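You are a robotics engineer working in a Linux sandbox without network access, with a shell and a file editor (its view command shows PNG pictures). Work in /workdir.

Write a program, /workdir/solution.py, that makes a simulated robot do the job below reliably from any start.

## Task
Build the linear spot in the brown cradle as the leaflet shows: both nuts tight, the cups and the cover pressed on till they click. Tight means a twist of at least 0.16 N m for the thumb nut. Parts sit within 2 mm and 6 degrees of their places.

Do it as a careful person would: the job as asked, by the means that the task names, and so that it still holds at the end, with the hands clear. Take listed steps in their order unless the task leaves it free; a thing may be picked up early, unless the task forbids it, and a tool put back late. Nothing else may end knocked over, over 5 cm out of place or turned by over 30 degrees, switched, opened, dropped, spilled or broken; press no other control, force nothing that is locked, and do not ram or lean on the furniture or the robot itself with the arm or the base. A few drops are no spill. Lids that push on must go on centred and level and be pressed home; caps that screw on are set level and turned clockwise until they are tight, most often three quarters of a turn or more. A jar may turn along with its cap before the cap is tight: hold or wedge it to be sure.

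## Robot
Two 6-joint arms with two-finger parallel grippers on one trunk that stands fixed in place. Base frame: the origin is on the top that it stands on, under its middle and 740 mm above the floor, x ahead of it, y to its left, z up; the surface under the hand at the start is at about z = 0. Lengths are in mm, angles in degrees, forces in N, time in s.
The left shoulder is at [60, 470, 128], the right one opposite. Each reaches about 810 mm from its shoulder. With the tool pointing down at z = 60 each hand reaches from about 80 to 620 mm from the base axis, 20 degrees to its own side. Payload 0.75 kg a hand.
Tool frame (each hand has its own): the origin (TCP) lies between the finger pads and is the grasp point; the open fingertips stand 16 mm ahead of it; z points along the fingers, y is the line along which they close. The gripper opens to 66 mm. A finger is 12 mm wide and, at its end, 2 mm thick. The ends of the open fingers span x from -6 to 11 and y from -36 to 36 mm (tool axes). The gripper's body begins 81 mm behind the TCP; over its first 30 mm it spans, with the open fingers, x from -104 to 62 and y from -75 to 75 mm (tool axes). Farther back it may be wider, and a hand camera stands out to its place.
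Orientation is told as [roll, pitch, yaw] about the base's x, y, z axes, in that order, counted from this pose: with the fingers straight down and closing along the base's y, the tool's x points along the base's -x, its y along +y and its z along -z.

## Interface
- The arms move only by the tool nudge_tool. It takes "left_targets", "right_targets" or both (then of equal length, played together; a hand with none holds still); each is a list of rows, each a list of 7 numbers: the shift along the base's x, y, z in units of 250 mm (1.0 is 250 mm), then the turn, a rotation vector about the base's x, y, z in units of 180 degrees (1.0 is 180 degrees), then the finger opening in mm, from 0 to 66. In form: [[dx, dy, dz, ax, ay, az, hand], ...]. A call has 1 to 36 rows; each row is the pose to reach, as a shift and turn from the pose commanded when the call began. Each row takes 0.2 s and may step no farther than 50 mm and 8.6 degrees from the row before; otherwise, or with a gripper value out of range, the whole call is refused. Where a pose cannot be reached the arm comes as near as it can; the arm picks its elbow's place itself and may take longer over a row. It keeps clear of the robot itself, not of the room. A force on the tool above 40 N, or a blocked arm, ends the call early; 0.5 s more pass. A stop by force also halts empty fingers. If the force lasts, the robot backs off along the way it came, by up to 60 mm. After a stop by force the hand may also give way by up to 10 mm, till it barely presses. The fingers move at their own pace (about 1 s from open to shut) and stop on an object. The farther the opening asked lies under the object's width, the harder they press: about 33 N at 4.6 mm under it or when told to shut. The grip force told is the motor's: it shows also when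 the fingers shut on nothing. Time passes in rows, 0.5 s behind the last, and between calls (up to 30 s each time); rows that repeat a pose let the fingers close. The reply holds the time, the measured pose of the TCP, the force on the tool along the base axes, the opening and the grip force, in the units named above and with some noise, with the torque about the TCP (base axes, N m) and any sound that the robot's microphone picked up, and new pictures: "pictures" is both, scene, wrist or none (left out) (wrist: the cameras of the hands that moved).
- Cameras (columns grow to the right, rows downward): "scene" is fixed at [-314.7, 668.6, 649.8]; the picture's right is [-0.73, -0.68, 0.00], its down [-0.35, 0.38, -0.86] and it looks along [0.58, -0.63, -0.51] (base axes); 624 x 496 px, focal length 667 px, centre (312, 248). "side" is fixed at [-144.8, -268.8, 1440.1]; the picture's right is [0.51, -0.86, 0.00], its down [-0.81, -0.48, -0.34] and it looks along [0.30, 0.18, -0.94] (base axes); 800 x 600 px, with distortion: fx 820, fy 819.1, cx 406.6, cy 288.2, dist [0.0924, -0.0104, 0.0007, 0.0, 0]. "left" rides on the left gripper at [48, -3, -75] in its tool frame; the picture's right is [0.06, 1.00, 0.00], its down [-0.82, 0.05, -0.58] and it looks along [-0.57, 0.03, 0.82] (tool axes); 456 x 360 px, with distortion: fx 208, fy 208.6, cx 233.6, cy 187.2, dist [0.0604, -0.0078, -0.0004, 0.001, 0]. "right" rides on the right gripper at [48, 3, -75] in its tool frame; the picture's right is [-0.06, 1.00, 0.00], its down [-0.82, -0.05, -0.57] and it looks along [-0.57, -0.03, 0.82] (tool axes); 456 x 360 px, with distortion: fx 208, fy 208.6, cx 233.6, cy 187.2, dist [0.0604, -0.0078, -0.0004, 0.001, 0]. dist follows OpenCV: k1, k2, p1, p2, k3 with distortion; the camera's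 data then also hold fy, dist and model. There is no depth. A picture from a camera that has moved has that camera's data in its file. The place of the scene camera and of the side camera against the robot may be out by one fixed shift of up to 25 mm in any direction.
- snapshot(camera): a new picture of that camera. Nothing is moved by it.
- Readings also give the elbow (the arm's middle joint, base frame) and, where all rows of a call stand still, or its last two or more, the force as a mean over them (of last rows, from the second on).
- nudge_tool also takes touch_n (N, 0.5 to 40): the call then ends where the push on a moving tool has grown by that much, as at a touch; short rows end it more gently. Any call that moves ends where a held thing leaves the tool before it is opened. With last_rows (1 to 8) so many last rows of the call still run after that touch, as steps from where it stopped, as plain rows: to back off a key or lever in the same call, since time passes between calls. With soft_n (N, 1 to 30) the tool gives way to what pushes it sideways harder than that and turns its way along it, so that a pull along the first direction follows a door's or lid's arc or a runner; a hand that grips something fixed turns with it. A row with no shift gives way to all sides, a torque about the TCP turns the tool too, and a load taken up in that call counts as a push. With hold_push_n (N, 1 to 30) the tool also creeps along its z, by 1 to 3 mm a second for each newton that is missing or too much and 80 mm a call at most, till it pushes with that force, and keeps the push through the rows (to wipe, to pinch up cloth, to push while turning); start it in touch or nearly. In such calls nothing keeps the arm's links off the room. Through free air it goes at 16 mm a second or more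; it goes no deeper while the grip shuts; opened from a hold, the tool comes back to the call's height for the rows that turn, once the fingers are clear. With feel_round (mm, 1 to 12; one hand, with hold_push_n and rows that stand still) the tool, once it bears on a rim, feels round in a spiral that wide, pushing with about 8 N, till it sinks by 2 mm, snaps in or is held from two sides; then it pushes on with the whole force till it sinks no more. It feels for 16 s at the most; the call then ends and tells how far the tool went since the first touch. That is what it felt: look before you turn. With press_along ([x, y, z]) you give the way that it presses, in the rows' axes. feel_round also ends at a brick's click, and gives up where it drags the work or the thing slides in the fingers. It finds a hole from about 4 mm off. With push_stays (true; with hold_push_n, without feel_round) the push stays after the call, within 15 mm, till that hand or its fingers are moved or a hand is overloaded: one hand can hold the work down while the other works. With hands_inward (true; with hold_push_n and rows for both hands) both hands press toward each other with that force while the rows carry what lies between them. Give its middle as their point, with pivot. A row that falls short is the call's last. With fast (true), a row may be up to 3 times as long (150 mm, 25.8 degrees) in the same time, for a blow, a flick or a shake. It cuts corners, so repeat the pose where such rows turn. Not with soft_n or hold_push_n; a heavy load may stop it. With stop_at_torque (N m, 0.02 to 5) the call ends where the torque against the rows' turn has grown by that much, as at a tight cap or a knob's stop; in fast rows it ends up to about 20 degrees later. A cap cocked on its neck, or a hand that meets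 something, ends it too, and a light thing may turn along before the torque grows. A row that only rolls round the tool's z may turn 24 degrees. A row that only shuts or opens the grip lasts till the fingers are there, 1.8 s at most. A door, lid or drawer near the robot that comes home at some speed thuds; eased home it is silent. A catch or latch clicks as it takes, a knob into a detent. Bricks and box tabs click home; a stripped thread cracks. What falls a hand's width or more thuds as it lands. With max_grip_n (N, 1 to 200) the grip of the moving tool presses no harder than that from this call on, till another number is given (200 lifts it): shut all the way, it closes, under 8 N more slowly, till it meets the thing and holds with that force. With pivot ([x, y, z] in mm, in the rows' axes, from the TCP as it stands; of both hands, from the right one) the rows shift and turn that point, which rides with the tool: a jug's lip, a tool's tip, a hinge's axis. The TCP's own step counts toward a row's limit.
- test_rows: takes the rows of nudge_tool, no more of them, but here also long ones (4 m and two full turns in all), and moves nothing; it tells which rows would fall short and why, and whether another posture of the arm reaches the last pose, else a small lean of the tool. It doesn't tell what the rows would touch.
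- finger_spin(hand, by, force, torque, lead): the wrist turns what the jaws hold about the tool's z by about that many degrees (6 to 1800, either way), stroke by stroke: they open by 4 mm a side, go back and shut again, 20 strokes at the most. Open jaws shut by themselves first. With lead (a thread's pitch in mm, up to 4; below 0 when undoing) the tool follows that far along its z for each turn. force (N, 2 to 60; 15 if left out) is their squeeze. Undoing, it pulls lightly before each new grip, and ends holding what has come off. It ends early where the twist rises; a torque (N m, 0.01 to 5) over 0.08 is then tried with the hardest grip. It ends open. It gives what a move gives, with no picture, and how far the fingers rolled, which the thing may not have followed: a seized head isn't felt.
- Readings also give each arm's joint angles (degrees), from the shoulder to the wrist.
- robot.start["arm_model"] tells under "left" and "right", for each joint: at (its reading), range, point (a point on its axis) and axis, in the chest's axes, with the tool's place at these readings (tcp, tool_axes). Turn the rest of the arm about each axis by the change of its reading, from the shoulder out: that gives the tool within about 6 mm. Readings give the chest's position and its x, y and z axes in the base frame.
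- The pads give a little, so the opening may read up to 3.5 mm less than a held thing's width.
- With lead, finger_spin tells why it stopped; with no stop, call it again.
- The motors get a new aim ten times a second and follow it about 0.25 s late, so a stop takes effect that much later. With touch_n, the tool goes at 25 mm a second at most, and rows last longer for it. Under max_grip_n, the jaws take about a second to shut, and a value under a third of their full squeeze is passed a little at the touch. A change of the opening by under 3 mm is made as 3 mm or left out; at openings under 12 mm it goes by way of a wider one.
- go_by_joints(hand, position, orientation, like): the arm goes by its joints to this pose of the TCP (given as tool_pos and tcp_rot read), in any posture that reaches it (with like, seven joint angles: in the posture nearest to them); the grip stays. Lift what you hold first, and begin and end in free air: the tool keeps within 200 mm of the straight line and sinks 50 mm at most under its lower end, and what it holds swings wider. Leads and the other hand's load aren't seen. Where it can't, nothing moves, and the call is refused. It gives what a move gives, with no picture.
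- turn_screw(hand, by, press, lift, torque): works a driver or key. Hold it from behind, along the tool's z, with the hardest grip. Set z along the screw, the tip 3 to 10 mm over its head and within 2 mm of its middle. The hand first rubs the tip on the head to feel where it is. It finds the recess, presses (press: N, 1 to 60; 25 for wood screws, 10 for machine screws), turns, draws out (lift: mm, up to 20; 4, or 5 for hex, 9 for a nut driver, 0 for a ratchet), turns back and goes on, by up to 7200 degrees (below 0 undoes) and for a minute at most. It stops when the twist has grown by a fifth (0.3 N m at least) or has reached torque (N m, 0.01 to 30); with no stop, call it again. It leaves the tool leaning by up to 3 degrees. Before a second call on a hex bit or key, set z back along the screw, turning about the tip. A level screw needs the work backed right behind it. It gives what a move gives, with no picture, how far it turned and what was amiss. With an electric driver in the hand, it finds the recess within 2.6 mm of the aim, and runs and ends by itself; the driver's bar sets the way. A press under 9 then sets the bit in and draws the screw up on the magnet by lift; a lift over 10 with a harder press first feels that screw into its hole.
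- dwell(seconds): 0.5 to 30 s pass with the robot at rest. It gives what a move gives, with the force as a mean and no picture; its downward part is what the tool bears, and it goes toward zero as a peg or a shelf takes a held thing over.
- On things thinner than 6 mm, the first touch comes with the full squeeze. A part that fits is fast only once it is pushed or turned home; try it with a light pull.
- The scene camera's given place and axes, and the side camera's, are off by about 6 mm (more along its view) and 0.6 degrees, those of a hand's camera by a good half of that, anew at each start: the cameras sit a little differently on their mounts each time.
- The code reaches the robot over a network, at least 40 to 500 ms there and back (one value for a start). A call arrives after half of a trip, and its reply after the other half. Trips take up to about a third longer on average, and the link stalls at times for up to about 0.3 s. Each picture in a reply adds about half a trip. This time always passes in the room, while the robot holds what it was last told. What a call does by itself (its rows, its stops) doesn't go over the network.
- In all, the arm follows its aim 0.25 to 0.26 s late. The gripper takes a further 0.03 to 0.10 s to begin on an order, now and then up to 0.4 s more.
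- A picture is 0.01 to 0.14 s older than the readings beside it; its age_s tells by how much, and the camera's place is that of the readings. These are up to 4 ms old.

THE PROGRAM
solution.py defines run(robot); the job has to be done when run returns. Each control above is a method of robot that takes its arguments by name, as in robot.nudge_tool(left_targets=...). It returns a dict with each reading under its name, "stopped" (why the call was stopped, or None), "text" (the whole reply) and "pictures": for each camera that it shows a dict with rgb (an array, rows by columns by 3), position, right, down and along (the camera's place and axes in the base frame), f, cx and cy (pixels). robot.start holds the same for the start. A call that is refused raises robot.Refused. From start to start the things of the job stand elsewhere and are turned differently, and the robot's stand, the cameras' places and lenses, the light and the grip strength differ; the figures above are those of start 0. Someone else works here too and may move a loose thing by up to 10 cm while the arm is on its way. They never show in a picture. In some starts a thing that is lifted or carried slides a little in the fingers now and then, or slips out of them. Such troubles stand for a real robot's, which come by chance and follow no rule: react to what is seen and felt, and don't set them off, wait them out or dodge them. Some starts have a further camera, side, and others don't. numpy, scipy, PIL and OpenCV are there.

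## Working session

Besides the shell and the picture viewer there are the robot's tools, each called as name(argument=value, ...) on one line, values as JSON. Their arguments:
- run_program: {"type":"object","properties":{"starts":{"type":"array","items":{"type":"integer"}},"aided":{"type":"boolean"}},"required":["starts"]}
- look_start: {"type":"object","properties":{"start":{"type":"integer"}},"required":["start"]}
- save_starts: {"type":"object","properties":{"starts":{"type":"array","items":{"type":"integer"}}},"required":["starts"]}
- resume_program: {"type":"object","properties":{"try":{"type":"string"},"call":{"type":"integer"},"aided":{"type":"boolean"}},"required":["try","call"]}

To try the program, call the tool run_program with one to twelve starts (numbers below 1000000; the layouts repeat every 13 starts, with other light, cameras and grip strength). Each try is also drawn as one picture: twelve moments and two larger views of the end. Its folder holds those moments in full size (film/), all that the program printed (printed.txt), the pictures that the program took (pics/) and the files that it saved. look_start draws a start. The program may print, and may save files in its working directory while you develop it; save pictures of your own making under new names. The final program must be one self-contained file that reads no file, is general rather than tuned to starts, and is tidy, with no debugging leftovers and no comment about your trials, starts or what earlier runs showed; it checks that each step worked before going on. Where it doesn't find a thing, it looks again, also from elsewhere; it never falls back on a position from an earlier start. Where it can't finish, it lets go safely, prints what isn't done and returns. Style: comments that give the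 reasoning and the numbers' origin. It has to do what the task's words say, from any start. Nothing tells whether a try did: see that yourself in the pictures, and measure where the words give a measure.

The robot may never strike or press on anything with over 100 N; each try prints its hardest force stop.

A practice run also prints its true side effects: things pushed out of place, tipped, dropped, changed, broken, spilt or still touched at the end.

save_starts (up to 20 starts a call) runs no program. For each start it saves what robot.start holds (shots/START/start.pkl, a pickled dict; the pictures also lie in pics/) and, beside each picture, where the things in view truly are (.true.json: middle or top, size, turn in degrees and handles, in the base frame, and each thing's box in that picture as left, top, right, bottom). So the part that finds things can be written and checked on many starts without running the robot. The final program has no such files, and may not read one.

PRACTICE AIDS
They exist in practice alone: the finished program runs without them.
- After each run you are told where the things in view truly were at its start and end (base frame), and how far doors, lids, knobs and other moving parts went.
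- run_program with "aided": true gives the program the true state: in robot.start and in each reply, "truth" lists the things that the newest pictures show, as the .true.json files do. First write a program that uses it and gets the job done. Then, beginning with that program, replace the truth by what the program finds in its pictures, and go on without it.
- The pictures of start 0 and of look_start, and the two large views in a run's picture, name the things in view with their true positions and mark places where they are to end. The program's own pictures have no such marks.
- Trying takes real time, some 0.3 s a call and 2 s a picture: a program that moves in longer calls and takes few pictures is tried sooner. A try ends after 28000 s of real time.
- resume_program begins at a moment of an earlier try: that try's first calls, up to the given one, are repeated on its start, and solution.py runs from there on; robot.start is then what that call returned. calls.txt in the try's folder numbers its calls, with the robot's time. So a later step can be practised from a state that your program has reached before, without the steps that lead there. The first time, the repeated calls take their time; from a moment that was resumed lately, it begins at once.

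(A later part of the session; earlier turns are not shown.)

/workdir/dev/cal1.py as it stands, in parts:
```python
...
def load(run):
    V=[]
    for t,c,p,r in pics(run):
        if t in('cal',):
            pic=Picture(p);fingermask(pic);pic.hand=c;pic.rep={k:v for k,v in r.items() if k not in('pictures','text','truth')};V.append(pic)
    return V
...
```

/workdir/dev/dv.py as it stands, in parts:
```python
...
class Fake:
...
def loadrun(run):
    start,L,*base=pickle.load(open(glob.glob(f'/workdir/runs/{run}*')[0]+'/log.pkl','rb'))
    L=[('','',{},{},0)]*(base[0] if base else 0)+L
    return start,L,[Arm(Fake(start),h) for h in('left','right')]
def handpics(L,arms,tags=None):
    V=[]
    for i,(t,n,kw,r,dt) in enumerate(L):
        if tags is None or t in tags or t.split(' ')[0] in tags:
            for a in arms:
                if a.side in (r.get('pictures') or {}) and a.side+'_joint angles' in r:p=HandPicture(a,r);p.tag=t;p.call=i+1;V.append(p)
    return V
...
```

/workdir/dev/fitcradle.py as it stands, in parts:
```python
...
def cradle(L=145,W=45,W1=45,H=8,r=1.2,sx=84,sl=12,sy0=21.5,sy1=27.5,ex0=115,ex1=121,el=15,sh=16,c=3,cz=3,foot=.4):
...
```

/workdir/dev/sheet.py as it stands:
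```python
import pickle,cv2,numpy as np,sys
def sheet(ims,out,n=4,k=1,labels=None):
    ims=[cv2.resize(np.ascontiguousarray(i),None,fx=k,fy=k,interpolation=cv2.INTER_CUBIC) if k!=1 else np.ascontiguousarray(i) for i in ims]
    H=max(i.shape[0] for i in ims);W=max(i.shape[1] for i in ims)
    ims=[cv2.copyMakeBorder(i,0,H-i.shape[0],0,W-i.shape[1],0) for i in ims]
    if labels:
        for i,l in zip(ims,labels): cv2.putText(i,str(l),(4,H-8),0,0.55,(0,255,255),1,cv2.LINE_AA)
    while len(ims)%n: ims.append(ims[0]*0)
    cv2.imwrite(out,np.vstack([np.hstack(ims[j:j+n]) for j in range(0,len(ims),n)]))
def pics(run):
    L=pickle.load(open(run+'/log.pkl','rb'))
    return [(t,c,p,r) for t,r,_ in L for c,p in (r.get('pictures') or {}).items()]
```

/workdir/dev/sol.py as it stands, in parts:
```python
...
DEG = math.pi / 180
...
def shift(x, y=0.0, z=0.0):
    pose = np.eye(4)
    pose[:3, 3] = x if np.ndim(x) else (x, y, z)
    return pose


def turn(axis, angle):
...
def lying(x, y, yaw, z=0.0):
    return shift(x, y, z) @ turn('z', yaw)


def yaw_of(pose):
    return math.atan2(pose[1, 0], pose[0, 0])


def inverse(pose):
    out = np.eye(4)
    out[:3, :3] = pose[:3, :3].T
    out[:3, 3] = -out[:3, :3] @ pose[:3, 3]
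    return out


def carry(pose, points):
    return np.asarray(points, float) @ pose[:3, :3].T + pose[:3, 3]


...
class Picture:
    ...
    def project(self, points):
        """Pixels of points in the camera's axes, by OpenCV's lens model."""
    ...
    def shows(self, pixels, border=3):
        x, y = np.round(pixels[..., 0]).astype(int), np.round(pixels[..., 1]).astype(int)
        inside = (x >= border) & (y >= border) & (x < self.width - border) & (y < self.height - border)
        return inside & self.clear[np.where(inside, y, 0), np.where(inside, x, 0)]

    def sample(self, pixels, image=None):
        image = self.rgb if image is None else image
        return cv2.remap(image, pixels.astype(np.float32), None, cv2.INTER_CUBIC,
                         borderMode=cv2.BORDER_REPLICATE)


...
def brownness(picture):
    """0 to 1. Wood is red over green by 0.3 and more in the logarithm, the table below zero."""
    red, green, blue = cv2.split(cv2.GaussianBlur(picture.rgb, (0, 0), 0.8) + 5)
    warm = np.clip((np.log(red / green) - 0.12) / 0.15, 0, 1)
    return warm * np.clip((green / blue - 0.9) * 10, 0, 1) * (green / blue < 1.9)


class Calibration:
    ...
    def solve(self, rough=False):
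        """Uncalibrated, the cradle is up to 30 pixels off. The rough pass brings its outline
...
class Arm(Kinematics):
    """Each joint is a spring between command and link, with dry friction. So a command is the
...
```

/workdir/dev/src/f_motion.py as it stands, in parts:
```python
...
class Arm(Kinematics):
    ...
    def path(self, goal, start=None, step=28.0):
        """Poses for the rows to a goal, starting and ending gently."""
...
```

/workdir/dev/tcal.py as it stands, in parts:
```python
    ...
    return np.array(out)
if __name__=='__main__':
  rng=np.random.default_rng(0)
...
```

```bash
cd /workdir/dev; cat src/f_motion.py; cat xl.py x1.py h0.py rec.py mk.sh dv.py last.py e7.py
```

```text
# --------------------------------------------------------------------------------------
# Moving an arm. All poses are true ones; they are turned into commands at the last moment.
# --------------------------------------------------------------------------------------
REACH = 588.0           # shoulder to wrist; the straight arm is 606 long
JOINT_LOW = np.array([-170, -100, 8, -170, 12, -170]) * DEG
JOINT_HIGH = np.array([170, 68, 170, 170, 122, 170]) * DEG
STIFFNESS = np.array([43, 250, 227, 37, 45, 20]) * 1000.0     # N mm for a radian of lead
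WEIGHTS = (5.8, 3.3, 4.4)       # N that the motors leave uncarried at elbow, wrist and hand
BAND = np.array([0.25, 0.40, 0.28, 0.14, 0.11, 0.29]) * DEG
CREEP_TIME = 14.0       # s; a stuck joint still creeps toward its command with this time constant
BAND_PER_SAG = np.array([0, 0.3, 0.2, 0, 0, 0])


def hand_pose(position, heading, tilt=0.0, roll=0.0):
    """Fingers down, the camera looking toward `heading`, the fingertips leaning that way by `tilt`."""
    return shift(np.array(position, float)) @ turn('z', heading) @ turn('y', -tilt) @ turn('x', roll) @ FINGERS_DOWN


class Arm(Kinematics):
    """Each joint is a spring between command and link, with dry friction. So a command is the
    wanted angle, plus the spring's stretch under gravity and any wanted push, plus the friction's
    dead band in the way of travel."""

    def __init__(self, robot, side):
        super().__init__(side, robot.start)
        self.robot, self.reply = robot, robot.start
        self.aim = self.read_pose(robot.start)          # the commanded pose, in the readings' terms
        self.opening = 66.0
        self.trace = []
        self.load = 0.0                                 # N, the weight of what the hand holds
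        self.trim = np.zeros(6)                         # what the gravity model has been found to miss

    @property
    def angles(self):
        return self.read_angles(self.reply)

    @property
    def tool(self):
        return self.chain(self.angles)[-1]

    @property
    def width(self):
        return self.reply[self.side + '_grip_width']

    def stretch(self, angles, force, point=(0, 0, 0)):
        """How far the commands must lead for the hand to exert a force at a point (tool axes)."""
        frames = self.chain(angles)
        return force @ self.motions(frames, carry(frames[-1], point))[:3] / STIFFNESS

    def sag(self, angles):
        frames = self.chain(angles)
        places = (frames[2][:3, 3], frames[4][:3, 3], carry(frames[5], (-10, 0, -120)), frames[5][:3, 3])
        torque = sum(weight * self.motions(frames, place)[2] * (np.arange(6) < joints)
                     for weight, place, joints in zip((*WEIGHTS, self.load), places, (2, 4, 6, 6)))
        return torque / STIFFNESS

    def rest(self, angles):
        """The command under which the arm stays where it is."""
        return angles + self.sag(angles) + self.trim

    def band(self, angles):
        return BAND + BAND_PER_SAG * np.abs(self.sag(angles))

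    def reaches(self, tool, spare=0.0):
        angles = self.angles_for(tool)
        return (np.linalg.norm(carry(tool, (0, 0, -HAND)) - self.shoulder) < REACH - spare
                and (angles > JOINT_LOW).all() and (angles < JOINT_HIGH).all())

    def polar(self, tool):
        """Azimuth, radius and height about the shoulder, lean, and roll. Blending these keeps a
        path within reach and the wrist's roll off its end stops."""
        x, y = tool[:2, 3] - self.shoulder[:2]
        azimuth = math.atan2(y, x)
        local = FINGERS_DOWN @ turn('z', -azimuth) @ tool
        lean = unit(np.cross(UP, local[:3, 2])) * math.acos(min(1.0, local[2, 2]))
        roll = yaw_of(inverse(from_twist(np.r_[0, 0, 0, lean])) @ local)
        return np.r_[azimuth, math.hypot(x, y), tool[2, 3], lean[:2], roll]

    def from_polar(self, polar):
        azimuth, radius, height, lean_x, lean_y, roll = polar
        return (lying(*self.shoulder[:2], azimuth, height) @ shift(radius) @ FINGERS_DOWN
                @ from_twist([0, 0, 0, lean_x, lean_y, 0]) @ turn('z', roll))

    def path(self, goal, start=None, step=28.0):
        """Poses for the rows to a goal, starting and ending gently."""
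        a, b = self.polar(self.tool if start is None else start), self.polar(goal)
        change = b - a
        length = math.hypot(change[0] * max(a[1], b[1]), change[1], change[2])
        swing = abs(change[5] - change[0]) + math.hypot(*change[3:5]) * 1.5
        count = max(1, math.ceil(max(length / step, swing / (6 * DEG))))
        part = np.arange(1, count + 1) / count
        return [self.from_polar(a + change * t) for t in part - 0.25 * np.sin(2 * math.pi * part) / (2 * math.pi)]

    def command(self, commands, opening=None, **options):
        """One call, with a row for each set of joint commands."""
        self.opening = self.opening if opening is None else float(np.clip(opening, 0, 66))
        aims = [self.chain(angles, False)[-1] for angles in commands] or [self.aim]
        rows = [[*difference(aim, self.aim) / np.repeat((250, math.pi), 3), self.opening] for aim in aims]
        options.setdefault('pictures', 'none')
        self.reply = self.robot.nudge_tool(**{self.side + '_targets': np.array(rows).tolist()}, **options)
        self.aim = aims[-1]
        return self.reply

    def reset(self, tool):
        """Rows are relative, and the command is not told. Only this move sets it outright."""
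        self.aim = self.chain(self.rest(self.angles_for(tool)), False)[-1]
        orientation = Rotation.from_matrix((self.aim @ FINGERS_DOWN)[:3, :3]).as_euler('xyz', degrees=True)
        self.reply = self.robot.go_by_joints(hand=self.side, position=self.aim[:3, 3].tolist(),
                                             orientation=orientation.tolist())

    def follow(self, poses, opening=None, **options):
        """The arm trails by 0.25 s, so the last pose is held for two more rows. Then the lead is
        taken back, or the joints would creep on by it."""
        before, lead, commands = self.angles, np.zeros(6), []
        for pose in poses:
            angles = self.angles_for(pose)
            lead = np.clip(lead + 5 * (angles - before), -self.band(angles), self.band(angles))
            commands.append(self.rest(angles) + lead)
            before = angles
        commands += [commands[-1]] * 2 + [self.rest(before)]
        while len(commands) > 36:
            if self.command(commands[:30], opening)['stopped']:
                return self.reply
            commands = commands[30:]
        return self.command(commands, opening, **options)

    def go(self, goal, opening=None, step=28.0, **options):
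        return self.follow(self.path(goal, step=step), opening, **options)

    def look(self):
        """A row that stands still brings the joint readings with the picture; a snapshot does not."""
        return HandPicture(self, self.command([], pictures='wrist'))

    def grip(self, opening, **options):
        self.command([], opening, **options)
        return self.width

    def offset(self, goal, point):
        """What a point of the hand (tool axes) lacks to its goal once the shoulder has taken it to
        the goal's height: x, y and turn about z; their slopes to the joints; the joints' own errors."""
        frames = self.chain(self.angles)
        here = frames[-1] @ shift(np.array(point, float))
        gap = difference(goal @ shift(np.array(point, float)), here)
        slopes = self.motions(frames, here[:3, 3])
        level = (np.eye(6) - np.outer(slopes[:, 1], np.eye(6)[2]) / slopes[2, 1])[[0, 1, 5]]
        return level @ gap, level @ slopes, np.linalg.solve(slopes, gap)

    def settle(self, goal, within=0.3, point=(0, 0, 0), twist=1.0 * DEG, tries=10):
        """Lines a point of the hand up with its goal, so that the shoulder alone can lower it
        there. A joint that breaks loose jumps by 1 to 2 mm at the hand, so small errors are worked
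        off by creep, with all joints leaning on their dead bands in the helpful direction."""
        for _ in range(tries):
            angles, (gap, slopes, errors) = self.angles, self.offset(goal, point)
            band = self.band(angles)
            loose = np.abs(errors) > np.array([0.2, np.inf, 0.8, 0.6, 0.9, np.inf]) * DEG
            loose[5] = abs(gap[2]) > twist + 0.15 * DEG
            if math.hypot(*gap[:2]) < within and abs(gap[2]) < twist and not loose.any():
                return True
            if math.hypot(*gap[:2]) > 2.0:
                loose |= np.abs(errors) > np.array([0.15, np.inf, 0.25, 0.2, 0.2, np.inf]) * DEG
            if loose.any():
                change = errors * loose
                change[1] = errors[1] - self.angles_for(goal)[1] + angles[1]
                lead = np.sign(change) * band * loose
                self.command([self.rest(angles + change) + lead * part for part in (0.7, 1, 1, 1, 0)])
                self.trim += 0.3 * np.clip(angles + change - self.angles, -band, band) * loose
                self.trace.append(('slip', gap, change, self.angles - angles))
                continue
            gap[2] *= abs(gap[2]) > twist / 2
            change = band ** 2 * (slopes.T @ np.linalg.solve((slopes * band ** 2) @ slopes.T, gap))
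            seconds = np.clip(CREEP_TIME * np.abs(change / band)[[0, 2, 3, 4]].max(), 1.5, 6.0)
            lead = np.clip(change * CREEP_TIME / seconds, -0.9 * band, 0.9 * band)
            self.command([self.rest(angles) + lead] * int(seconds / 0.2) + [self.rest(angles)])
            missed = lead - (self.angles - angles) * CREEP_TIME / seconds
            self.trim += np.clip(missed, -band, band) * seconds / (seconds + 10)
            self.trace.append(('creep', gap, lead, self.angles - angles, seconds))
        return False

    def lower(self, height, point=(0, 0, 0), speed=10.0, **options):
        """Takes a point of the hand to a height by the shoulder alone. The other joints stay stuck,
        which keeps the line that `settle` found. Gives the height reached."""
        angles = self.angles
        frames = self.chain(angles)
        here = carry(frames[-1], point)
        change = np.eye(6)[1] * (height - here[2]) / self.motions(frames, here)[2, 1]
        lead = np.sign(change) * self.band(angles)
        count = int(np.clip(abs(height - here[2]) / speed / 0.2, 2, 30))
        rows = [self.rest(angles + change * k / count) + lead * min(1, k / 2) for k in range(1, count + 1)]
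        self.command(rows + rows[-1:] * 2, **options)
        return carry(self.tool, point)[2]

    def relax(self):
        self.command([self.rest(self.angles)] * 2)

    def push(self, force, point=(0, 0, 0), seconds=2.0, **options):
        """Loads the joints' springs just as a force at the point needs, so the hand does not lean
        sideways on the work. The force is eased off again in the same call."""
        angles = self.angles
        lead = self.stretch(angles, np.array(force, float), point)
        ramp = np.r_[np.linspace(0, 1, int(seconds / 0.2) + 1)[1:], 1, 1, 1]
        return self.command([self.rest(angles) + lead * part for part in ramp], **options)
# experiment helpers
from sol import *
from rec import *
TIP=np.array([2.5,0,17.])
def gripof(z,heading,tilt,x=0,tip=TIP): return shift(x,0,z)@hand_pose((0,0,0),heading*DEG,tilt*DEG)@shift(-np.array(tip,float))
def snap(a,name=''):
    p=a.look();p.mask_fingers();return p
def rel(a,b):
    d=to_twist(inverse(b)@a);return np.r_[d[:3],d[3:]/DEG]
def travel(a,T,z=130,opening=None):
    t=a.tool;up=shift(0,0,max(0,z-t[2,3]))@t;over=shift(0,0,max(0,z-T[2,3]))@T
    a.follow(a.path(up)+a.path(over,up)+a.path(T,over,14),opening)
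def pick(cal,a,kind,P,G,width,within=.8,lift=30,force=None):
    sh=SHAPES[kind];f=Fit([(p,p.pose) for p in cal.pictures],sh,P,spread(3,(.5,.5,2)));P=f.pose
    travel(a,shift(0,0,38)@P@G,opening=min(66,width+22));p=snap(a)
    f=Fit([(p,p.pose)],sh,P,spread((1,1,.4),(.3,.3,.5)),(3,1.5,1.5));print(kind,'close',rel(f.pose,P),round(f.score,2),round(f.count));P=f.pose
    T=P@G;a.go(shift(0,0,4)@T,step=12);a.trace=[];ok=a.settle(T,within,TIP);h=a.lower(carry(T,TIP)[2],TIP);a.relax()
    print(' at grasp',ok,len(a.trace),rel(a.tool,T))
    w=a.grip(0) if force is None else a.grip(0,max_grip_n=force)
    H=inverse(a.tool)@P;p=snap(a);print(' width',w,a.width,a.reply[a.side+'_gripper_force'],rel(a.tool,T))
    f=Fit([(p,a.camera_on_tool())],sh,H,spread((1,2,.4),(1,1,2)),(4,2,1.5));print(' gripped',rel(f.pose,inverse(G)),round(f.score,2));H=f.pose
    T=shift(0,0,lift)@a.tool;a.go(T,step=10);print(' lifted',(a.angles-a.angles_for(T))/DEG,a.reply[a.side+'_wrist_force'])
    return inhand(a,kind,H)
def inhand(a,kind,H,d=spread(1,1.5)):
    p=snap(a);f=Fit([(p,a.camera_on_tool())],SHAPES[kind],H,d,(4,2,1.5));print(' in hand',rel(f.pose,H),round(f.score,2),round(f.count),np.sqrt(np.diag(f.doubt))*[1,1,1,57,57,57]);return f.pose
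def align(a,H,goal,above,within=.3,twist=.15):
    T=goal@inverse(H);pt=H[:3,3];travel(a,shift(0,0,above)@T,z=a.tool[2,3]);a.trace=[];t=a.reply['t']
    ok=a.settle(T,within,pt,twist*DEG);print(' align',ok,[(x[0][0],round(math.hypot(*x[1][:2]),1),round(x[1][2]/DEG,1)) for x in a.trace],round(a.reply['t']-t),rel(a.tool@H,goal),a.trim/DEG)
def show(a,H,goal,txt):print(' ',txt,rel(a.tool@H,goal),a.reply[a.side+'_wrist_force'],a.width)
from xl import *
def run(robot):
  R,cal=restore(robot,'010_start0','cal');L,Rt=cal.arms;C=cal.cradle
  try:
    a=L;a.trim[:]=0;R.tag='sink'
    H=pick(cal,a,'sink',lying(77,217,(77-180)*DEG),gripof(14,0,6),36)
    a.load=3
    goal=C@shift(0,0,10)@turn('z',math.pi)
    travel(a,shift(0,0,30)@goal@inverse(H));H=inhand(a,'sink',H)
    align(a,H,shift(0,0,7)@goal,4);snap(a)
    a.lower(14,H[:3,3]);show(a,H,goal,'low');a.lower(6,H[:3,3]);show(a,H,goal,'low');snap(a);a.load=0;a.relax();a.grip(56)
    a.go(shift(0,0,50)@a.tool,step=12);p=snap(a)
    f=Fit([(p,p.pose)],SHAPES['sink'],goal,spread(1,1));print('placed',rel(f.pose,goal),f.score)
    R.keep('sink',cal)
    R.tag='bar'
    H=pick(cal,a,'bar',lying(220,325,-98*DEG),gripof(1.0,0,6),30)
    a.load=2
    goal=C@shift(0,0,40)@turn('z',math.pi)
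    travel(a,shift(0,0,45)@goal@inverse(H));H=inhand(a,'bar',H)
    align(a,H,shift(0,0,24)@goal,4);snap(a)
    a.lower(59,H[:3,3]);show(a,H,goal,'low');snap(a)
    R.keep('bar',(cal,H))
  finally: R.save()
import sys; sys.path.insert(0,'/workdir/dev')
from sol import *
from rec import *
sys.stdout = open('out.txt', 'w', buffering=1)
import pickle, time as _time, glob, numpy as np, traceback, io
np.set_printoptions(suppress=True, precision=2, linewidth=170)
class Rec:
    """Wraps the robot: logs every call, saves checkpoints."""
    def __init__(s, robot, base=0):
        s._r = robot; s.start = robot.start; s.Refused = robot.Refused; s.log = []; s.tag = ''; s.base = base; s.first = dict(robot.start)
    def __getattr__(s, name):
        if name.startswith('_'): raise AttributeError(name)
        f = getattr(s._r, name)
        def call(**kw):
            t = _time.time()
            try: rep = f(**kw)
            except s.Refused as e:
                print('REFUSED', s.n, name, e); raise
            s.log.append((s.tag, name, kw, dict(rep), _time.time() - t))
            if rep.get('stopped'): print('STOP', s.n, s.tag, rep['stopped'])
            odd = {k: v for k, v in rep.items() if k not in s.first and k not in ('stopped', 'pictures', 'text') and 'allow a turn' not in k and 'mean force' not in k}
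            if odd: print('  #', s.n, odd)
            return rep
        return call
    @property
    def n(s): return s.base + len(s.log)
    def save(s): pickle.dump((s.first, s.log, s.base), open('log.pkl', 'wb'))
    def keep(s, name, state):
        class P(pickle.Pickler):
            def persistent_id(self, o): return 'robot' if o is s else None
        with open(f'ck_{name}.pkl', 'wb') as f: P(f).dump((s.n, s.first, state))
        print('CHECKPOINT', name, s.n)
def restore(robot, run, name):
    R = Rec(robot)
    class U(pickle.Unpickler):
        def persistent_load(self, p): return R
    R.base, R.first, state = U(open(glob.glob(f'/workdir/runs/{run}*')[0] + f'/ck_{name}.pkl', 'rb')).load()
    return R, state
#!/bin/bash
cd /workdir/dev; cat src/[a-z]_*.py > sol.py; [ -n "$1" ] && cat h0.py $1 > ../solution.py; python -m pyflakes sol.py 2>/dev/null; true
import sys,os,pickle,glob
HERE=os.path.dirname(os.path.abspath(__file__))
PIXEL_MIDDLE=0.5
os.system(HERE+'/mk.sh')
from sol import *
import rec
from sheet import sheet,pics
import lib0
def draw(pic,seen,shape,k=3,crop=None,cover=None,gamma=1,im=None):
    if im is None: im=cv2.resize((255*(pic.rgb[:,:,::-1]/255)**gamma).astype(np.uint8),None,fx=k,fy=k,interpolation=cv2.INTER_CUBIC)
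    m=Marks(pic,seen,shape,cover)
    if len(m.points):
        m.search(3);gap,tr=m.match(seen,.7)
        for p,g,t in zip(m.pixels,gap,tr):
            cv2.circle(im,tuple(np.round(((p+.5)*k-.5)*8).astype(int)),9,(0,255,0) if (abs(g)<.9 and t>.03) else (255,0,255),-1,cv2.LINE_AA,3)
    if crop and len(m.points):
        lo=np.maximum(((m.pixels.min(0)-crop)*k).astype(int),0);hi=((m.pixels.max(0)+crop)*k).astype(int)
        im=im[lo[1]:hi[1],lo[0]:hi[0]]
    return im
def shapefit(make,par,free,obs,its=4,reach=(4,2.5,1.5,1.5),doubt=spread(30,10),tie=None,verbose=True):
    """obs: list of [pic, seen]; fits params 'free' and a pose per picture."""
    par=dict(par)
    for rc in reach:
        sh=make(**par);n=len(free);H=np.eye(n)*1e-2;g=np.zeros(n);tot=0;ss=0
        alt=[make(**{**par,k:par[k]+1e-4}) for k in free]
        for o in obs:
            pic=o[0];d=o[2] if len(o)>2 else doubt
            f=Fit([(pic,np.eye(4))],sh,o[1],d,(rc,));seen=f.pose
            if len(o)<=2:o[1]=seen
            m=Marks(pic,seen,sh)
            if len(m.points)<10: continue
            m.search(rc+1);gap,tr=m.match(seen,max(.6,rc*.5));A=m.slopes(seen);w=tr*m.weights/.25
            eye=inverse(seen)[:3,3];B=np.zeros((len(gap),n));P0=sh.facing(eye)[0]
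            for j,s2 in enumerate(alt):
                P1=s2.facing(eye)[0]
                if P1.shape==P0.shape:B[:,j]=(np.clip((P1-P0)[m.index]/1e-4,-5,5)*A[:,:3]).sum(1)
            AW=A.T*w;pr=np.linalg.inv(d);S=np.linalg.inv(AW@A+pr);C=AW@B
            ga=AW@gap-(pr@to_twist(inverse(o[1])@seen))
            H+=(B.T*w)@B-C.T@S@C;g+=(B.T*w)@gap-C.T@S@ga;tot+=w.sum();ss+=w@gap**2
        dx=np.linalg.solve(H,g)
        for k,d in zip(free,dx):par[k]+=d
    sd=np.sqrt(np.diag(np.linalg.inv(H)))
    if verbose:print('rms %.3f'%np.sqrt(ss/tot),' '.join('%s=%.2f(%.2f)'%(k,par[k],s) for k,s in zip(free,sd)))
    return par
def ortho(pic,seen,x0,x1,y0,y1,z,k):
    gx,gy=np.meshgrid(x0+(np.arange(int((x1-x0)*k))+.5)/k,y1-(np.arange(int((y1-y0)*k))+.5)/k)
    L=carry(seen,np.dstack([gx,gy,gx*0+z]));px=pic.project(L)
    return pic.sample(px),pic.shows(px),L
def grid(im,x0,y1,k,step=10):
    im=np.ascontiguousarray(im)
    for x in np.arange(np.ceil(x0/step)*step,x0+im.shape[1]/k,step):
        u=int((x-x0)*k);cv2.line(im,(u,0),(u,8),(0,255,255));cv2.putText(im,'%g'%x,(u-8,20),0,.35,(0,255,255))
    for y in np.arange(np.floor(y1/step)*step,y1-im.shape[0]/k,-step):
        v=int((y1-y)*k);cv2.line(im,(0,v),(8,v),(0,255,255));cv2.putText(im,'%g'%y,(10,v+4),0,.35,(0,255,255))
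    return im
np.set_printoptions(suppress=True,linewidth=170,precision=2)
class Fake:
    def __init__(s,start):s.start=start
def loadrun(run):
    start,L,*base=pickle.load(open(glob.glob(f'/workdir/runs/{run}*')[0]+'/log.pkl','rb'))
    L=[('','',{},{},0)]*(base[0] if base else 0)+L
    return start,L,[Arm(Fake(start),h) for h in('left','right')]
def handpics(L,arms,tags=None):
    V=[]
    for i,(t,n,kw,r,dt) in enumerate(L):
        if tags is None or t in tags or t.split(' ')[0] in tags:
            for a in arms:
                if a.side in (r.get('pictures') or {}) and a.side+'_joint angles' in r:p=HandPicture(a,r);p.tag=t;p.call=i+1;V.append(p)
    return V
def bgr(p,g=1):return (255*(p.rgb[...,::-1]/255)**g).astype(np.uint8)
class Dummy:
    start={};Refused=Exception
def ck(run,name):return rec.restore(Dummy(),run,name)[1]
from dv import *
run=sys.argv[1] if len(sys.argv)>1 and sys.argv[1]!='-' else os.path.basename(sorted(glob.glob('/workdir/runs/*'))[-1])
print(run);print(open(glob.glob(f'/workdir/runs/{run}*')[0]+'/out.txt').read()[-7000:])
start,L,arms=loadrun(run);V=handpics(L,arms)
if len(sys.argv)>2:V=eval('V['+sys.argv[2]+']') if ':' in sys.argv[2] else [p for p in V if p.call in eval(sys.argv[2])]
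if V:sheet([bgr(p,.75)[:300] for p in V[-20:]],'v/a.png',4 if len(V)>4 else 2,1 if len(V)>4 else 2,[f'{p.call} {p.tag}' for p in V[-20:]])
def run(robot):
    R=Rec(robot);arms=[Arm(R,h) for h in('left','right')];moves=[]
    def park(a): a.go(a.from_polar([0,260,220,0,0,0]))
    def go(a,T):
        q0=a.angles;a.go(T);moves.append((a.side,q0,a.angles_for(T),a.angles,a.sag(a.angles)))
    for a in arms:a.reset(a.from_polar([0,260,220,0,0,0]))
    R.tag='survey';V=[]
    for a in arms:
        for r,azs in((270,(35,0,-35,-70,-100)),(490,(-72,-50,-28,-6))):
            for az in azs:
                az=az*DEG*a.sign
                go(a,hand_pose((a.shoulder[0]+r*math.cos(az),a.shoulder[1]+r*math.sin(az),200),az,-15*DEG));V.append(a.look())
        park(a)
    rng=np.random.default_rng(1);R.tag='cal'
    for a in arms:
        P=[]
        while len(P)<10:
            T=hand_pose((0,0,0),-a.sign*(60+rng.uniform(-110,110))*DEG,rng.uniform(-10,35)*DEG,rng.uniform(-20,20)*DEG)
            cam=T@a.mount;T[:3,3]=np.array([350,-10+a.sign*rng.uniform(0,70),10])-carry(cam,unit((0,-.35,1))*rng.uniform(160,240))
            if a.reaches(T) and T[2,3]>80 and T[0,3]<420:P.append(T)
        for T in sorted(P,key=lambda T:a.polar(T)[5]):go(a,T);V.append(a.look())
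        R.tag='settle'
        for k in range(5):
            T=hand_pose((350,a.sign*rng.uniform(30,130),70),-a.sign*90*DEG,10*DEG);go(a,shift(0,0,30)@T);go(a,T);a.trace=[]
            ok=a.settle(T,.25,twist=.2);moves.append(('s',ok,a.trace))
        R.tag='cal'
        park(a)
    cal=Calibration(arms,lying(355,-10,90*DEG));cal.pictures=V;print(cal.solve(True),cal.cradle[:2,3],yaw_of(cal.cradle)/DEG)
    R.keep('cal',cal);pickle.dump(moves,open('moves.pkl','wb'));R.save()
```

View /workdir/dev/v/a.png

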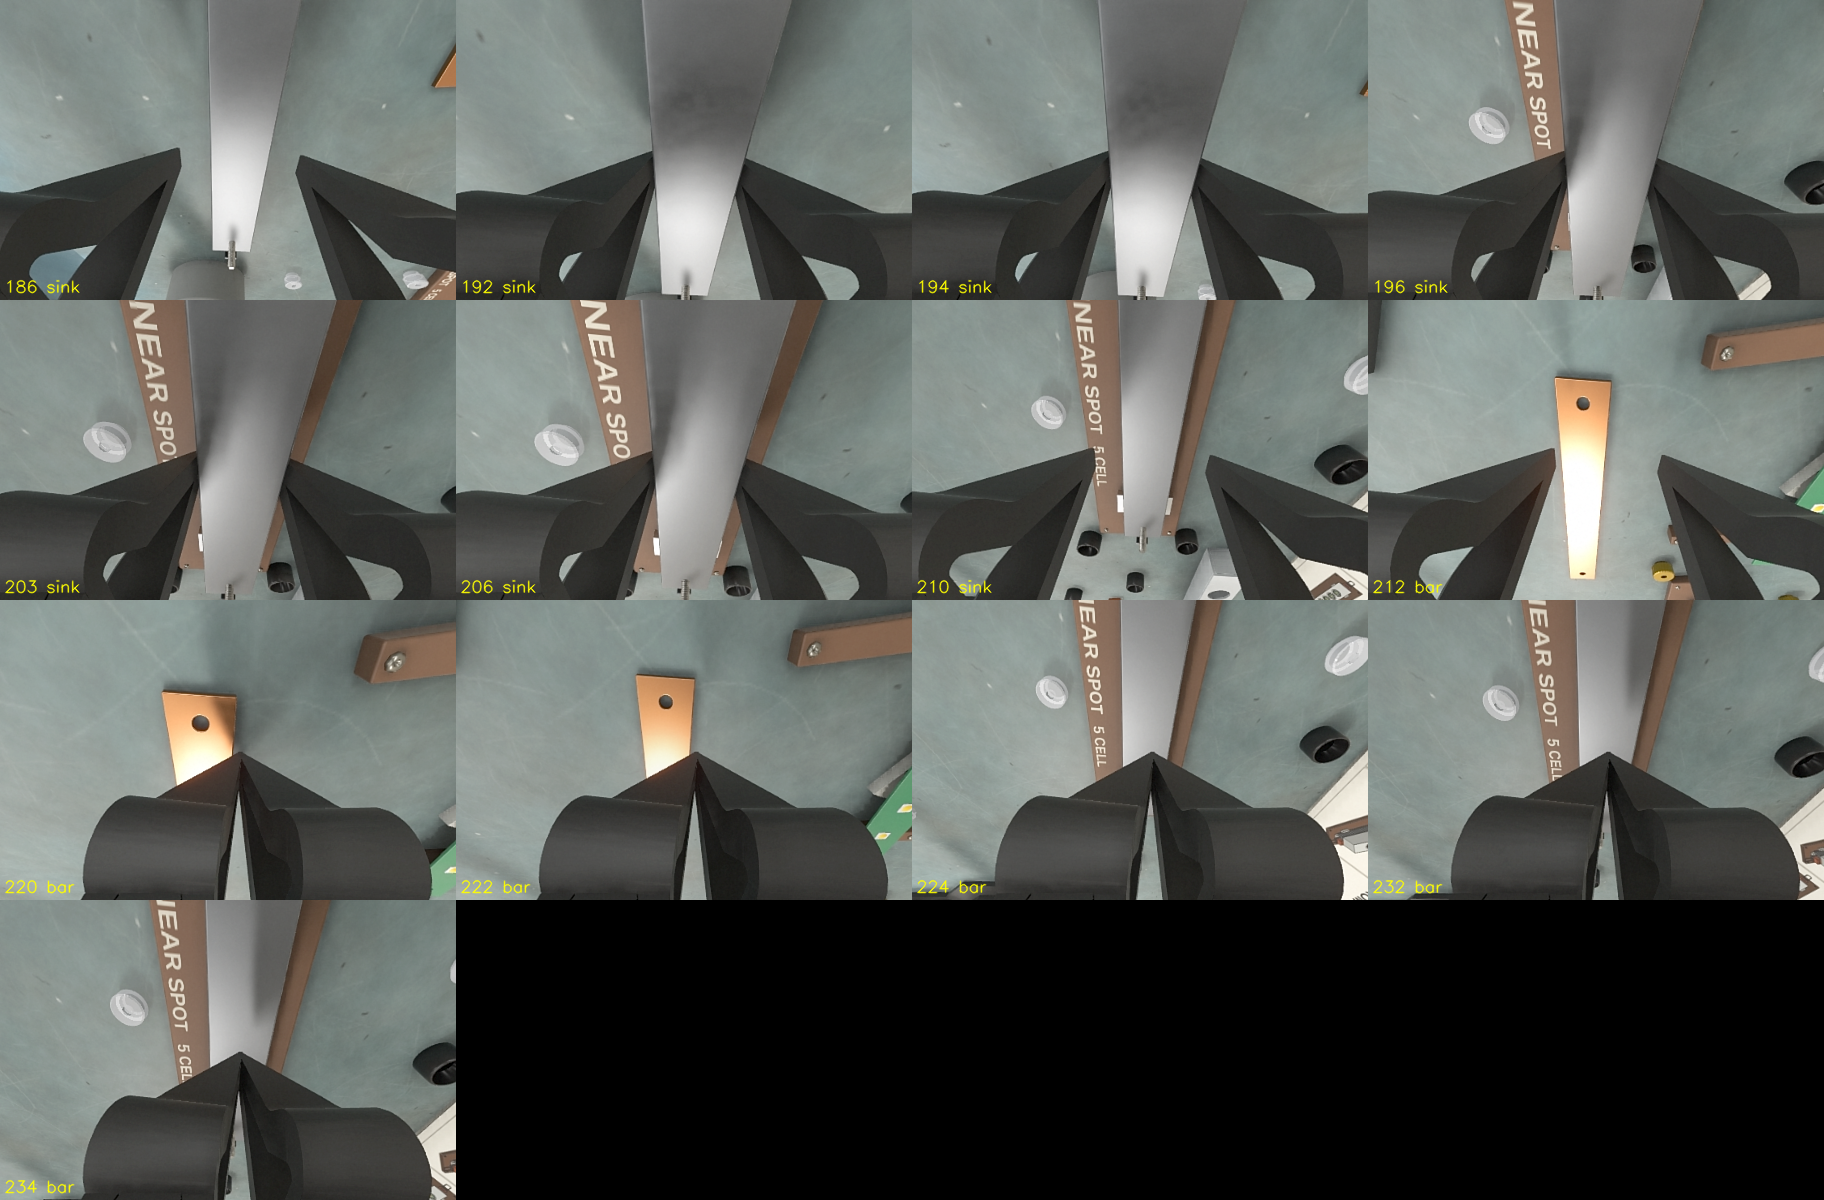

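View /workdir/start0/pics/000_scene.png

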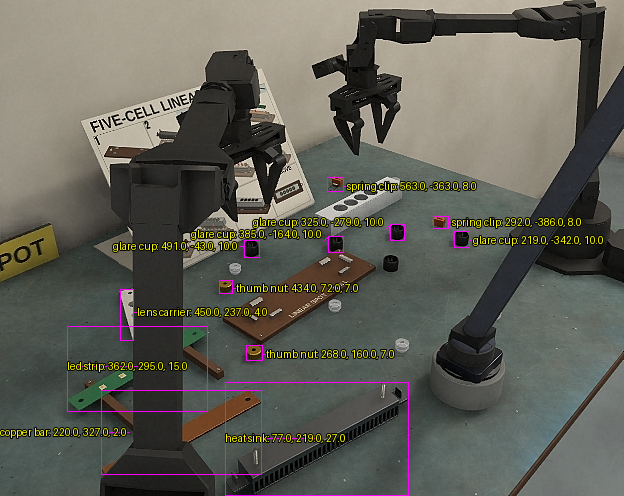

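```bash
cd /workdir; cat runs/011_start0/out.txt; ls runs/011_start0; ls runs | tr '\n' ' '; python -c "
import json
d=json.load(open('shots/0/pics/000_side.true.json')) if __import__('os').path.exists('shots/0/pics/000_side.true.json') else None
print(d)
"; ls shots/0 shots/0/*
```

```text
sink close [ 2.46  0.3  -1.26 -0.06 -0.1  -0.13] 0.97 132
 at grasp True 1 [ 0.27 -0.07  1.    0.12  0.43  0.16]
 width 35.6 35.6 33.3 [-0.66  0.14  0.93  0.1   0.13  0.02]
 gripped [1.64 0.26 1.03 0.13 0.29 0.16] 0.95
 lifted [0.06 0.03 0.54 0.   0.03 0.05] [0.4, 1.8, -4.7]
 in hand [ 1.27  0.19  0.74  0.08  0.23 -0.13] 0.92 118 [0.58 0.14 0.14 0.3  0.11 0.04]
 in hand [ 0.09  0.05  0.14  0.09  0.1  -0.  ] 0.85 118 [0.68 0.18 0.15 0.36 0.13 0.04]
 align True [('s', 2.3, np.float64(0.1)), ('s', 2.2, np.float64(-0.0)), ('c', 1.6, np.float64(0.0)), ('c', 1.1, np.float64(-0.0)), ('c', 0.7, np.float64(-0.0))] 20 [-0.2  -0.01 -0.81 -0.1   0.01  0.05] [ 0.07 -0.02  0.13  0.09 -0.01  0.15]
  low [ 0.26  0.47  5.39  0.06 -0.15  0.08] [0.4, -1.8, 0.2] 35.6
  low [ 0.03  0.16  2.61 -0.08 -0.05  0.1 ] [-3.2, 3.7, 5.8] 35.6
placed [-1.35 -0.03  1.18 -0.11  2.75  0.08] 0.8806941431670282
CHECKPOINT sink 210
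bar close [-0.01  0.5   0.   -0.   -0.01  0.2 ] 0.08 60
 at grasp True 3 [-1.39  1.85 -4.24 -0.27 -0.22  0.23]
 width 0.0 0.0 25.8 [-1.68  2.   -4.29 -0.34 -0.37  0.24]
 gripped [-1.51 -0.48 -4.47 -0.39  0.49 -0.43] 0.06
 lifted [-0.02 -0.11  0.23  0.02 -0.16  0.07] [-2.2, 1.4, -0.2]
 in hand [-0.08  0.22 -0.17 -0.04  0.61 -0.26] 0.1 29 [0.99 0.44 0.95 1.49 0.76 0.63]
 in hand [0.15 1.24 1.99 0.39 0.06 0.59] 0.59 34 [0.97 0.14 0.37 1.47 0.36 0.21]
 align True [('c', 1.6, np.float64(0.1)), ('s', 2.2, np.float64(0.1)), ('c', 0.6, np.float64(0.0)), ('c', 0.6, np.float64(0.1)), ('c', 1.0, np.float64(0.1)), ('c', 0.8, np.float64(0.1))] 28 [ 0.44 -0.03  4.22  0.29 -0.31 -0.01] [-0.06  0.23  0.17  0.06  0.01 -0.15]
  low [ 0.92  0.15 21.21  0.09  0.04 -0.  ] [0.3, 0.3, 2.2] 0.0
CHECKPOINT bar 234
calls.txt
ck_bar.pkl
ck_sink.pkl
film
film.png
log.pkl
out.txt
pics
printed.txt
solution.py
002_start0 003_start0 004_start0 004_start1 005_start0 006_start0 006_start5 006_start7 007_start0 007_start1 007_start2 007_start3 008_start0 009_start0 009_start4 010_start0 010_start1 010_start10 010_start11 010_start2 010_start3 010_start4 010_start5 010_start6 010_start7 010_start8 010_start9 011_start0 {'time_s': 0.0, 'things': [{'name': 'heat sink', 'centre': [77.0, 219.0, 27.0], 'size': [270.0, 36.0, 54.0], 'yaw': 77.0, 'tilt': 0, 'foot_top_z': [0.0, 54.0], 'box': [192, 276, 302, 383]}, {'name': 'copper bar', 'centre': [220.0, 327.0, 2.0], 'size': [220.0, 30.0, 4.0], 'yaw': -98.0, 'tilt': 0, 'foot_top_z': [0.0, 4.0], 'box': [195, 202, 291, 281]}, {'name': 'led strip', 'centre': [362.0, 295.0, 15.0], 'size': [220.0, 30.0, 2.0], 'yaw': -90.0, 'tilt': 0, 'foot_top_z': [14.0, 16.0], 'box': [247, 165, 350, 221]}, {'name': 'lens carrier', 'centre': [450.0, 237.0, 4.0], 'size': [220.0, 32.0, 8.0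], 'yaw': 155.0, 'tilt': 0, 'foot_top_z': [0.0, 8.0], 'box': [300, 147, 399, 205]}, {'name': 'spring clip', 'centre': [563.0, -363.0, 8.0], 'size': [40.0, 22.0, 16.0], 'yaw': 99.0, 'tilt': 0, 'foot_top_z': [0.0, 16.0], 'box': [639, 264, 664, 280]}, {'name': 'spring clip', 'centre': [292.0, -386.0, 8.0], 'size': [40.0, 22.0, 16.0], 'yaw': -79.0, 'tilt': 0, 'foot_top_z': [0.0, 16.0], 'box': [583, 388, 593, 402]}, {'name': 'cell lens', 'centre': [113.0, -3.0, 8.0], 'size': [21.0, 20.0, 15.0], 'yaw': -161.0, 'tilt': 0, 'foot_top_z': [0.0, 15.0], 'box': [354, 367, 365, 378]}, {'name': 'cell lens', 'centre': [256.0, -12.0, 8.0], 'size': [21.0, 20.0, 15.0], 'yaw': -151.0, 'tilt': 0, 'foot_top_z': [0.0, 15.0], 'box': [399, 306, 411, 316]}, {'name': 'cell lens', 'centre': [467.0, -465.0, 8.0], 'size': [21.0, 20.0, 15.0], 'yaw': 14.0, 'tilt': 0, 'foot_top_z': [0.0, 15.0], 'box': [673, 332, 687, 344]}, {'name': 'cell lens', 'centre': [462.0, 24.0, 8.0], 'size': [21.0, 20.0, 15.0], 'yaw': -163.0, 'tilt': 0, 'foot_top_z': [0.0, 15.0]}, {'name': 'thumb nut', 'centre': [268.0, 160.0, 7.0], 'size': [23.0, 23.0, 14.0], 'yaw': 98.0, 'tilt': 0, 'foot_top_z': [0.0, 14.0], 'box': [324, 254, 336, 268]}, {'name': 'thumb nut', 'centre': [434.0, 72.0, 7.0], 'size': [23.0, 23.0, 14.0], 'yaw': 114.0, 'tilt': 0, 'foot_top_z': [0.0, 14.0], 'box': [409, 208, 421, 221]}, {'name': 'glare cup', 'centre': [491.0, -43.0, 10.0], 'size': [28.0, 28.0, 20.0], 'yaw': -69.0, 'tilt': 0, 'foot_top_z': [0.0, 20.0], 'box': [474, 211, 489, 228]}, {'name': 'glare cup', 'centre': [385.0, -164.0, 10.0], 'size': [28.0, 28.0, 20.0], 'yaw': -94.0, 'tilt': 0, 'foot_top_z': [0.0, 20.0], 'box': [502, 285, 519, 303]}, {'name': 'glare cup', 'centre': [219.0, -342.0, 10.0], 'size': [28.0, 28.0, 20.0], 'yaw': 174.0, 'tilt': 0, 'foot_top_z':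 [0.0, 20.0], 'box': [546, 411, 564, 429]}, {'name': 'glare cup', 'centre': [325.0, -279.0, 10.0], 'size': [28.0, 28.0, 20.0], 'yaw': 169.0, 'tilt': 0, 'foot_top_z': [0.0, 20.0], 'box': [542, 343, 560, 360]}]}
shots/0/start.pkl

shots/0:
pics
start.pkl

shots/0/pics:
000_left.json
000_left.png
000_left.true.json
000_right.json
000_right.png
000_right.true.json
000_scene.json
000_scene.png
000_scene.true.json
000_side.json
000_side.png
000_side.true.json
```

```bash
cd /workdir/dev
cat tv.py; cat > t.py <<'E'
from dv import *
ims=[]
for s in range(12):
    start,L,arms=loadrun(f'010_start{s}/'[:-1]) if s!=1 else (None,)*3
    if s==1:
        start,L,*b=pickle.load(open('/workdir/runs/010_start1/log.pkl','rb'));arms=[Arm(Fake(start),h) for h in('left','right')]
    V=handpics(L,arms)
    med=np.array([np.median(p.rgb[p.clear],0) for p in V])
    for a in arms:
        m=med[[p.arm is a for p in V]]
        print(s,a.side,np.median(m,0),'G range',np.percentile(m[:,1],[5,25,75,95]), 'lr/g',np.percentile(np.log(m[:,0]/m[:,1]),[5,50,95]))
E
sed -i "s#glob.glob(f'/workdir/runs/{run}\*')\[0\]#sorted(glob.glob(f'/workdir/runs/{run}*'))[0]#" dv.py rec.py last.py; OMP_NUM_THREADS=1 python t.py
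```

```text
from cal2 import *
TRUE=pickle.load(open('true.pkl','rb'))
def truepics(run,s,tags=None):
    V=[]
    for t,c,d,r in pics(run):
        if c not in('left','right') or(tags and t not in tags):continue
        p=Picture(d);fingermask(p);p.hand=c;p.rep=r;p.tag=t;prep(p);p.mount=TRUE[s]['mount'][c]
        T=p.told@inverse(p.mount);p.a=lib0.ik(c,p.tool[:3,3],T[:3,:3]);p.pose=campose(p,TRUE[s]['P'][c]);V.append(p)
    return V
def mosaic(V,T,x0,x1,y0,y1,z,k,pw=3):
    acc=0;W=1e-9
    for p in V:
        s=inverse(p.pose)@T;im,ok,L=ortho(p,s,x0,x1,y0,y1,z,k);w=ok*(abs(unit(L)@s[:3,2])/np.linalg.norm(L,axis=2)*100)**pw
        acc=acc+im*w[...,None];W=W+w
    return (acc/W[...,None]).clip(0,255).astype(np.uint8)[...,::-1]
def fitfixed(make,par,free,V,reach=(3,2,1.5,1.5),soft=(.15,.03)):
    def mk(X,Y,YAW,**k): return Shape().join(make(**k),lying(X,Y,YAW*DEG))
    obs=[]
    for p in V:
        A=adjoint(p.pose);obs.append([p,inverse(p.pose),A@spread(*soft)@A.T])
    par=shapefit(mk,par,free,obs,reach=reach)
    return par,mk(**par)
0 left [122. 131. 124.] G range [114.5 122.5 135.  139.1] lr/g [-0.13 -0.06  0.03]
0 right [ 96. 105. 104.] G range [ 92.9  98.  110.  125.7] lr/g [-0.14 -0.09  0.01]
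1 left [108. 122. 127.] G range [109.  118.5 125.  129.7] lr/g [-0.15 -0.1  -0.06]
1 right [102. 117. 123.] G range [105.7 110.5 122.  129.1] lr/g [-0.15 -0.13 -0.09]
2 left [112. 126. 130.] G range [116.8 121.5 128.5 139.1] lr/g [-0.13 -0.09 -0.05]
2 right [109. 118. 119.] G range [110.7 112.  121.5 128.4] lr/g [-0.12 -0.07 -0.03]
3 left [109. 109. 106.] G range [ 97.9 105.  116.  127. ] lr/g [-0.07 -0.02  0.07]
3 right [105. 106. 102.] G range [ 98.7 103.  108.5 120.8] lr/g [-0.05 -0.01  0.02]
4 left [119. 127. 125.] G range [108.5 116.5 131.5 138.1] lr/g [-0.11 -0.06  0.  ]
4 right [ 93. 105. 105.] G range [ 93.6  96.  109.  116.1] lr/g [-0.17 -0.12 -0.06]
5 left [107. 114. 102.] G range [ 97.  108.  118.  128.7] lr/g [-0.09 -0.04  0.03]
5 right [90. 92. 84.] G range [ 83.8  87.5  99.  109. ] lr/g [-0.07 -0.02  0.04]
6 left [105. 114. 102.] G range [102.6 110.  118.5 123.1] lr/g [-0.09 -0.03  0.03]
6 right [91. 95. 86.] G range [ 86.7  88.5 103.  108.2] lr/g [-0.1  -0.05 -0.02]
7 left [108. 114. 112.] G range [106.8 113.  120.5 123.3] lr/g [-0.11 -0.05 -0.02]
7 right [89. 99. 98.] G range [ 89.9  93.5 105.  116.1] lr/g [-0.13 -0.09 -0.05]
8 left [123. 132. 127.] G range [114.1 124.5 138.  146.9] lr/g [-0.13 -0.07 -0.02]
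8 right [81. 89. 87.] G range [ 81.3  87.   99.5 110.2] lr/g [-0.14 -0.1  -0.06]
9 left [121. 127. 117.] G range [117.2 121.  130.  148.2] lr/g [-0.09 -0.03  0.05]
9 right [84. 92. 89.] G range [ 85.9  89.   97.  105.8] lr/g [-0.13 -0.09 -0.07]
10 left [108. 111. 101.] G range [101.5 106.5 115.5 121. ] lr/g [-0.09 -0.03  0.07]
10 right [104. 111. 102.] G range [102.  104.5 115.5 118.4] lr/g [-0.09 -0.06 -0.01]
11 left [117. 122. 117.] G range [109.7 116.5 125.5 127.4] lr/g [-0.1  -0.06  0.04]
11 right [105. 107. 102.] G range [ 93.2 100.  116.5 122.1] lr/g [-0.1  -0.04  0.01]
```

```bash
cd /workdir/dev; cat > t.py <<'E'
from dv import *
CELL=2.0
GRID=np.dstack(np.meshgrid(np.arange(-60,720,CELL),np.arange(-660,660,CELL),indexing='ij'))
def topview(pictures,images,z,pw=3):
    pts=np.dstack([GRID,np.full(GRID.shape[:2],z)]);acc=0;W=1e-9
    for p,im in zip(pictures,images):
        L=carry(inverse(p.pose),pts);px=p.project(L);w=p.shows(px)*((p.pose[2,3]-z)*150/(L**2).sum(2))**pw
        acc=acc+np.atleast_3d(p.sample(px,im))*w[...,None];W=W+w
    return acc/W[...,None],W
def patch(l,w,yaw,size):
    g=(np.dstack(np.mgrid[-size:size+1,-size:size+1])*CELL)@turn('z',yaw)[:2,:2]
    return (np.clip((l/2-abs(g[...,0]))/CELL+.5,0,1)*np.clip((w/2-abs(g[...,1]))/CELL+.5,0,1)).astype(np.float32)
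if __name__=='__main__':
  out={};ims=[]
  for s in range(12):
    start,L,arms=loadrun(f'010_start{s}');V=handpics(L,arms);S=[p for p in V if p.tag=='survey']
    B=topview(S,[brownness(p) for p in S],10)[0][...,0].astype(np.float32)
    best=[]
    for yaw in np.arange(0,180,5)*DEG:
        k=patch(290,90,yaw,80);r=cv2.filter2D(B,-1,k/k.sum(),borderType=0);i=np.unravel_index(r.argmax(),r.shape);best.append((r[i],*GRID[i],yaw))
    b=max(best);cal=Calibration(arms,lying(*b[1:])@shift(0,-5,0));cal.pictures=V;sc=cal.solve(True)
    print(s,np.array(b)/[1,1,1,DEG],'->',round(sc,2),cal.cradle[:2,3],round(yaw_of(cal.cradle)/DEG,1),flush=True)
    out[s]=([a.errors for a in arms],cal.cradle)
    ims.append(topview(V,[p.rgb for p in V],5,4)[0].clip(0,255).astype(np.uint8)[::-1,::-1,::-1])
  pickle.dump(out,open('cal12.pkl','wb'));sheet(ims,'v/a.png',3,1,[str(s) for s in range(12)])
E
OMP_NUM_THREADS=1 python t.py
```

```text
0 [  0.8 330.   -4.   85. ] -> 0.99 [329.5  -12.63] 89.8
1 [  0.73 374.    50.    85.  ] -> 0.69 [373.24  35.37] 90.0
2 [  0.81 384.   -58.    85.  ] -> 0.99 [378.56 -62.16] 89.8
3 [  0.88 362.    38.    90.  ] -> 0.99 [386.06  40.84] 90.0
4 [  0.82 386.   -64.    90.  ] -> 0.99 [377.44 -60.01] 90.1
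5 [  0.83 378.   -58.    90.  ] -> 0.99 [377.28 -59.63] 90.1
6 [  0.8 380.  -72.   90. ] -> 0.99 [379.34 -57.53] 90.1
7 [  0.73 372.    44.    85.  ] -> 0.91 [378.02  38.54] 90.2
8 [  0.82 374.    28.    90.  ] -> 0.92 [381.35  44.94] 90.7
9 [  0.84 376.    36.    90.  ] -> 0.99 [380.31  42.86] 90.2
10 [  0.86 386.    44.    90.  ] -> 0.99 [378.25  38.43] 89.9
11 [  0.83 330.   -14.    90.  ] -> 0.98 [327.5   -8.34] 90.4
```

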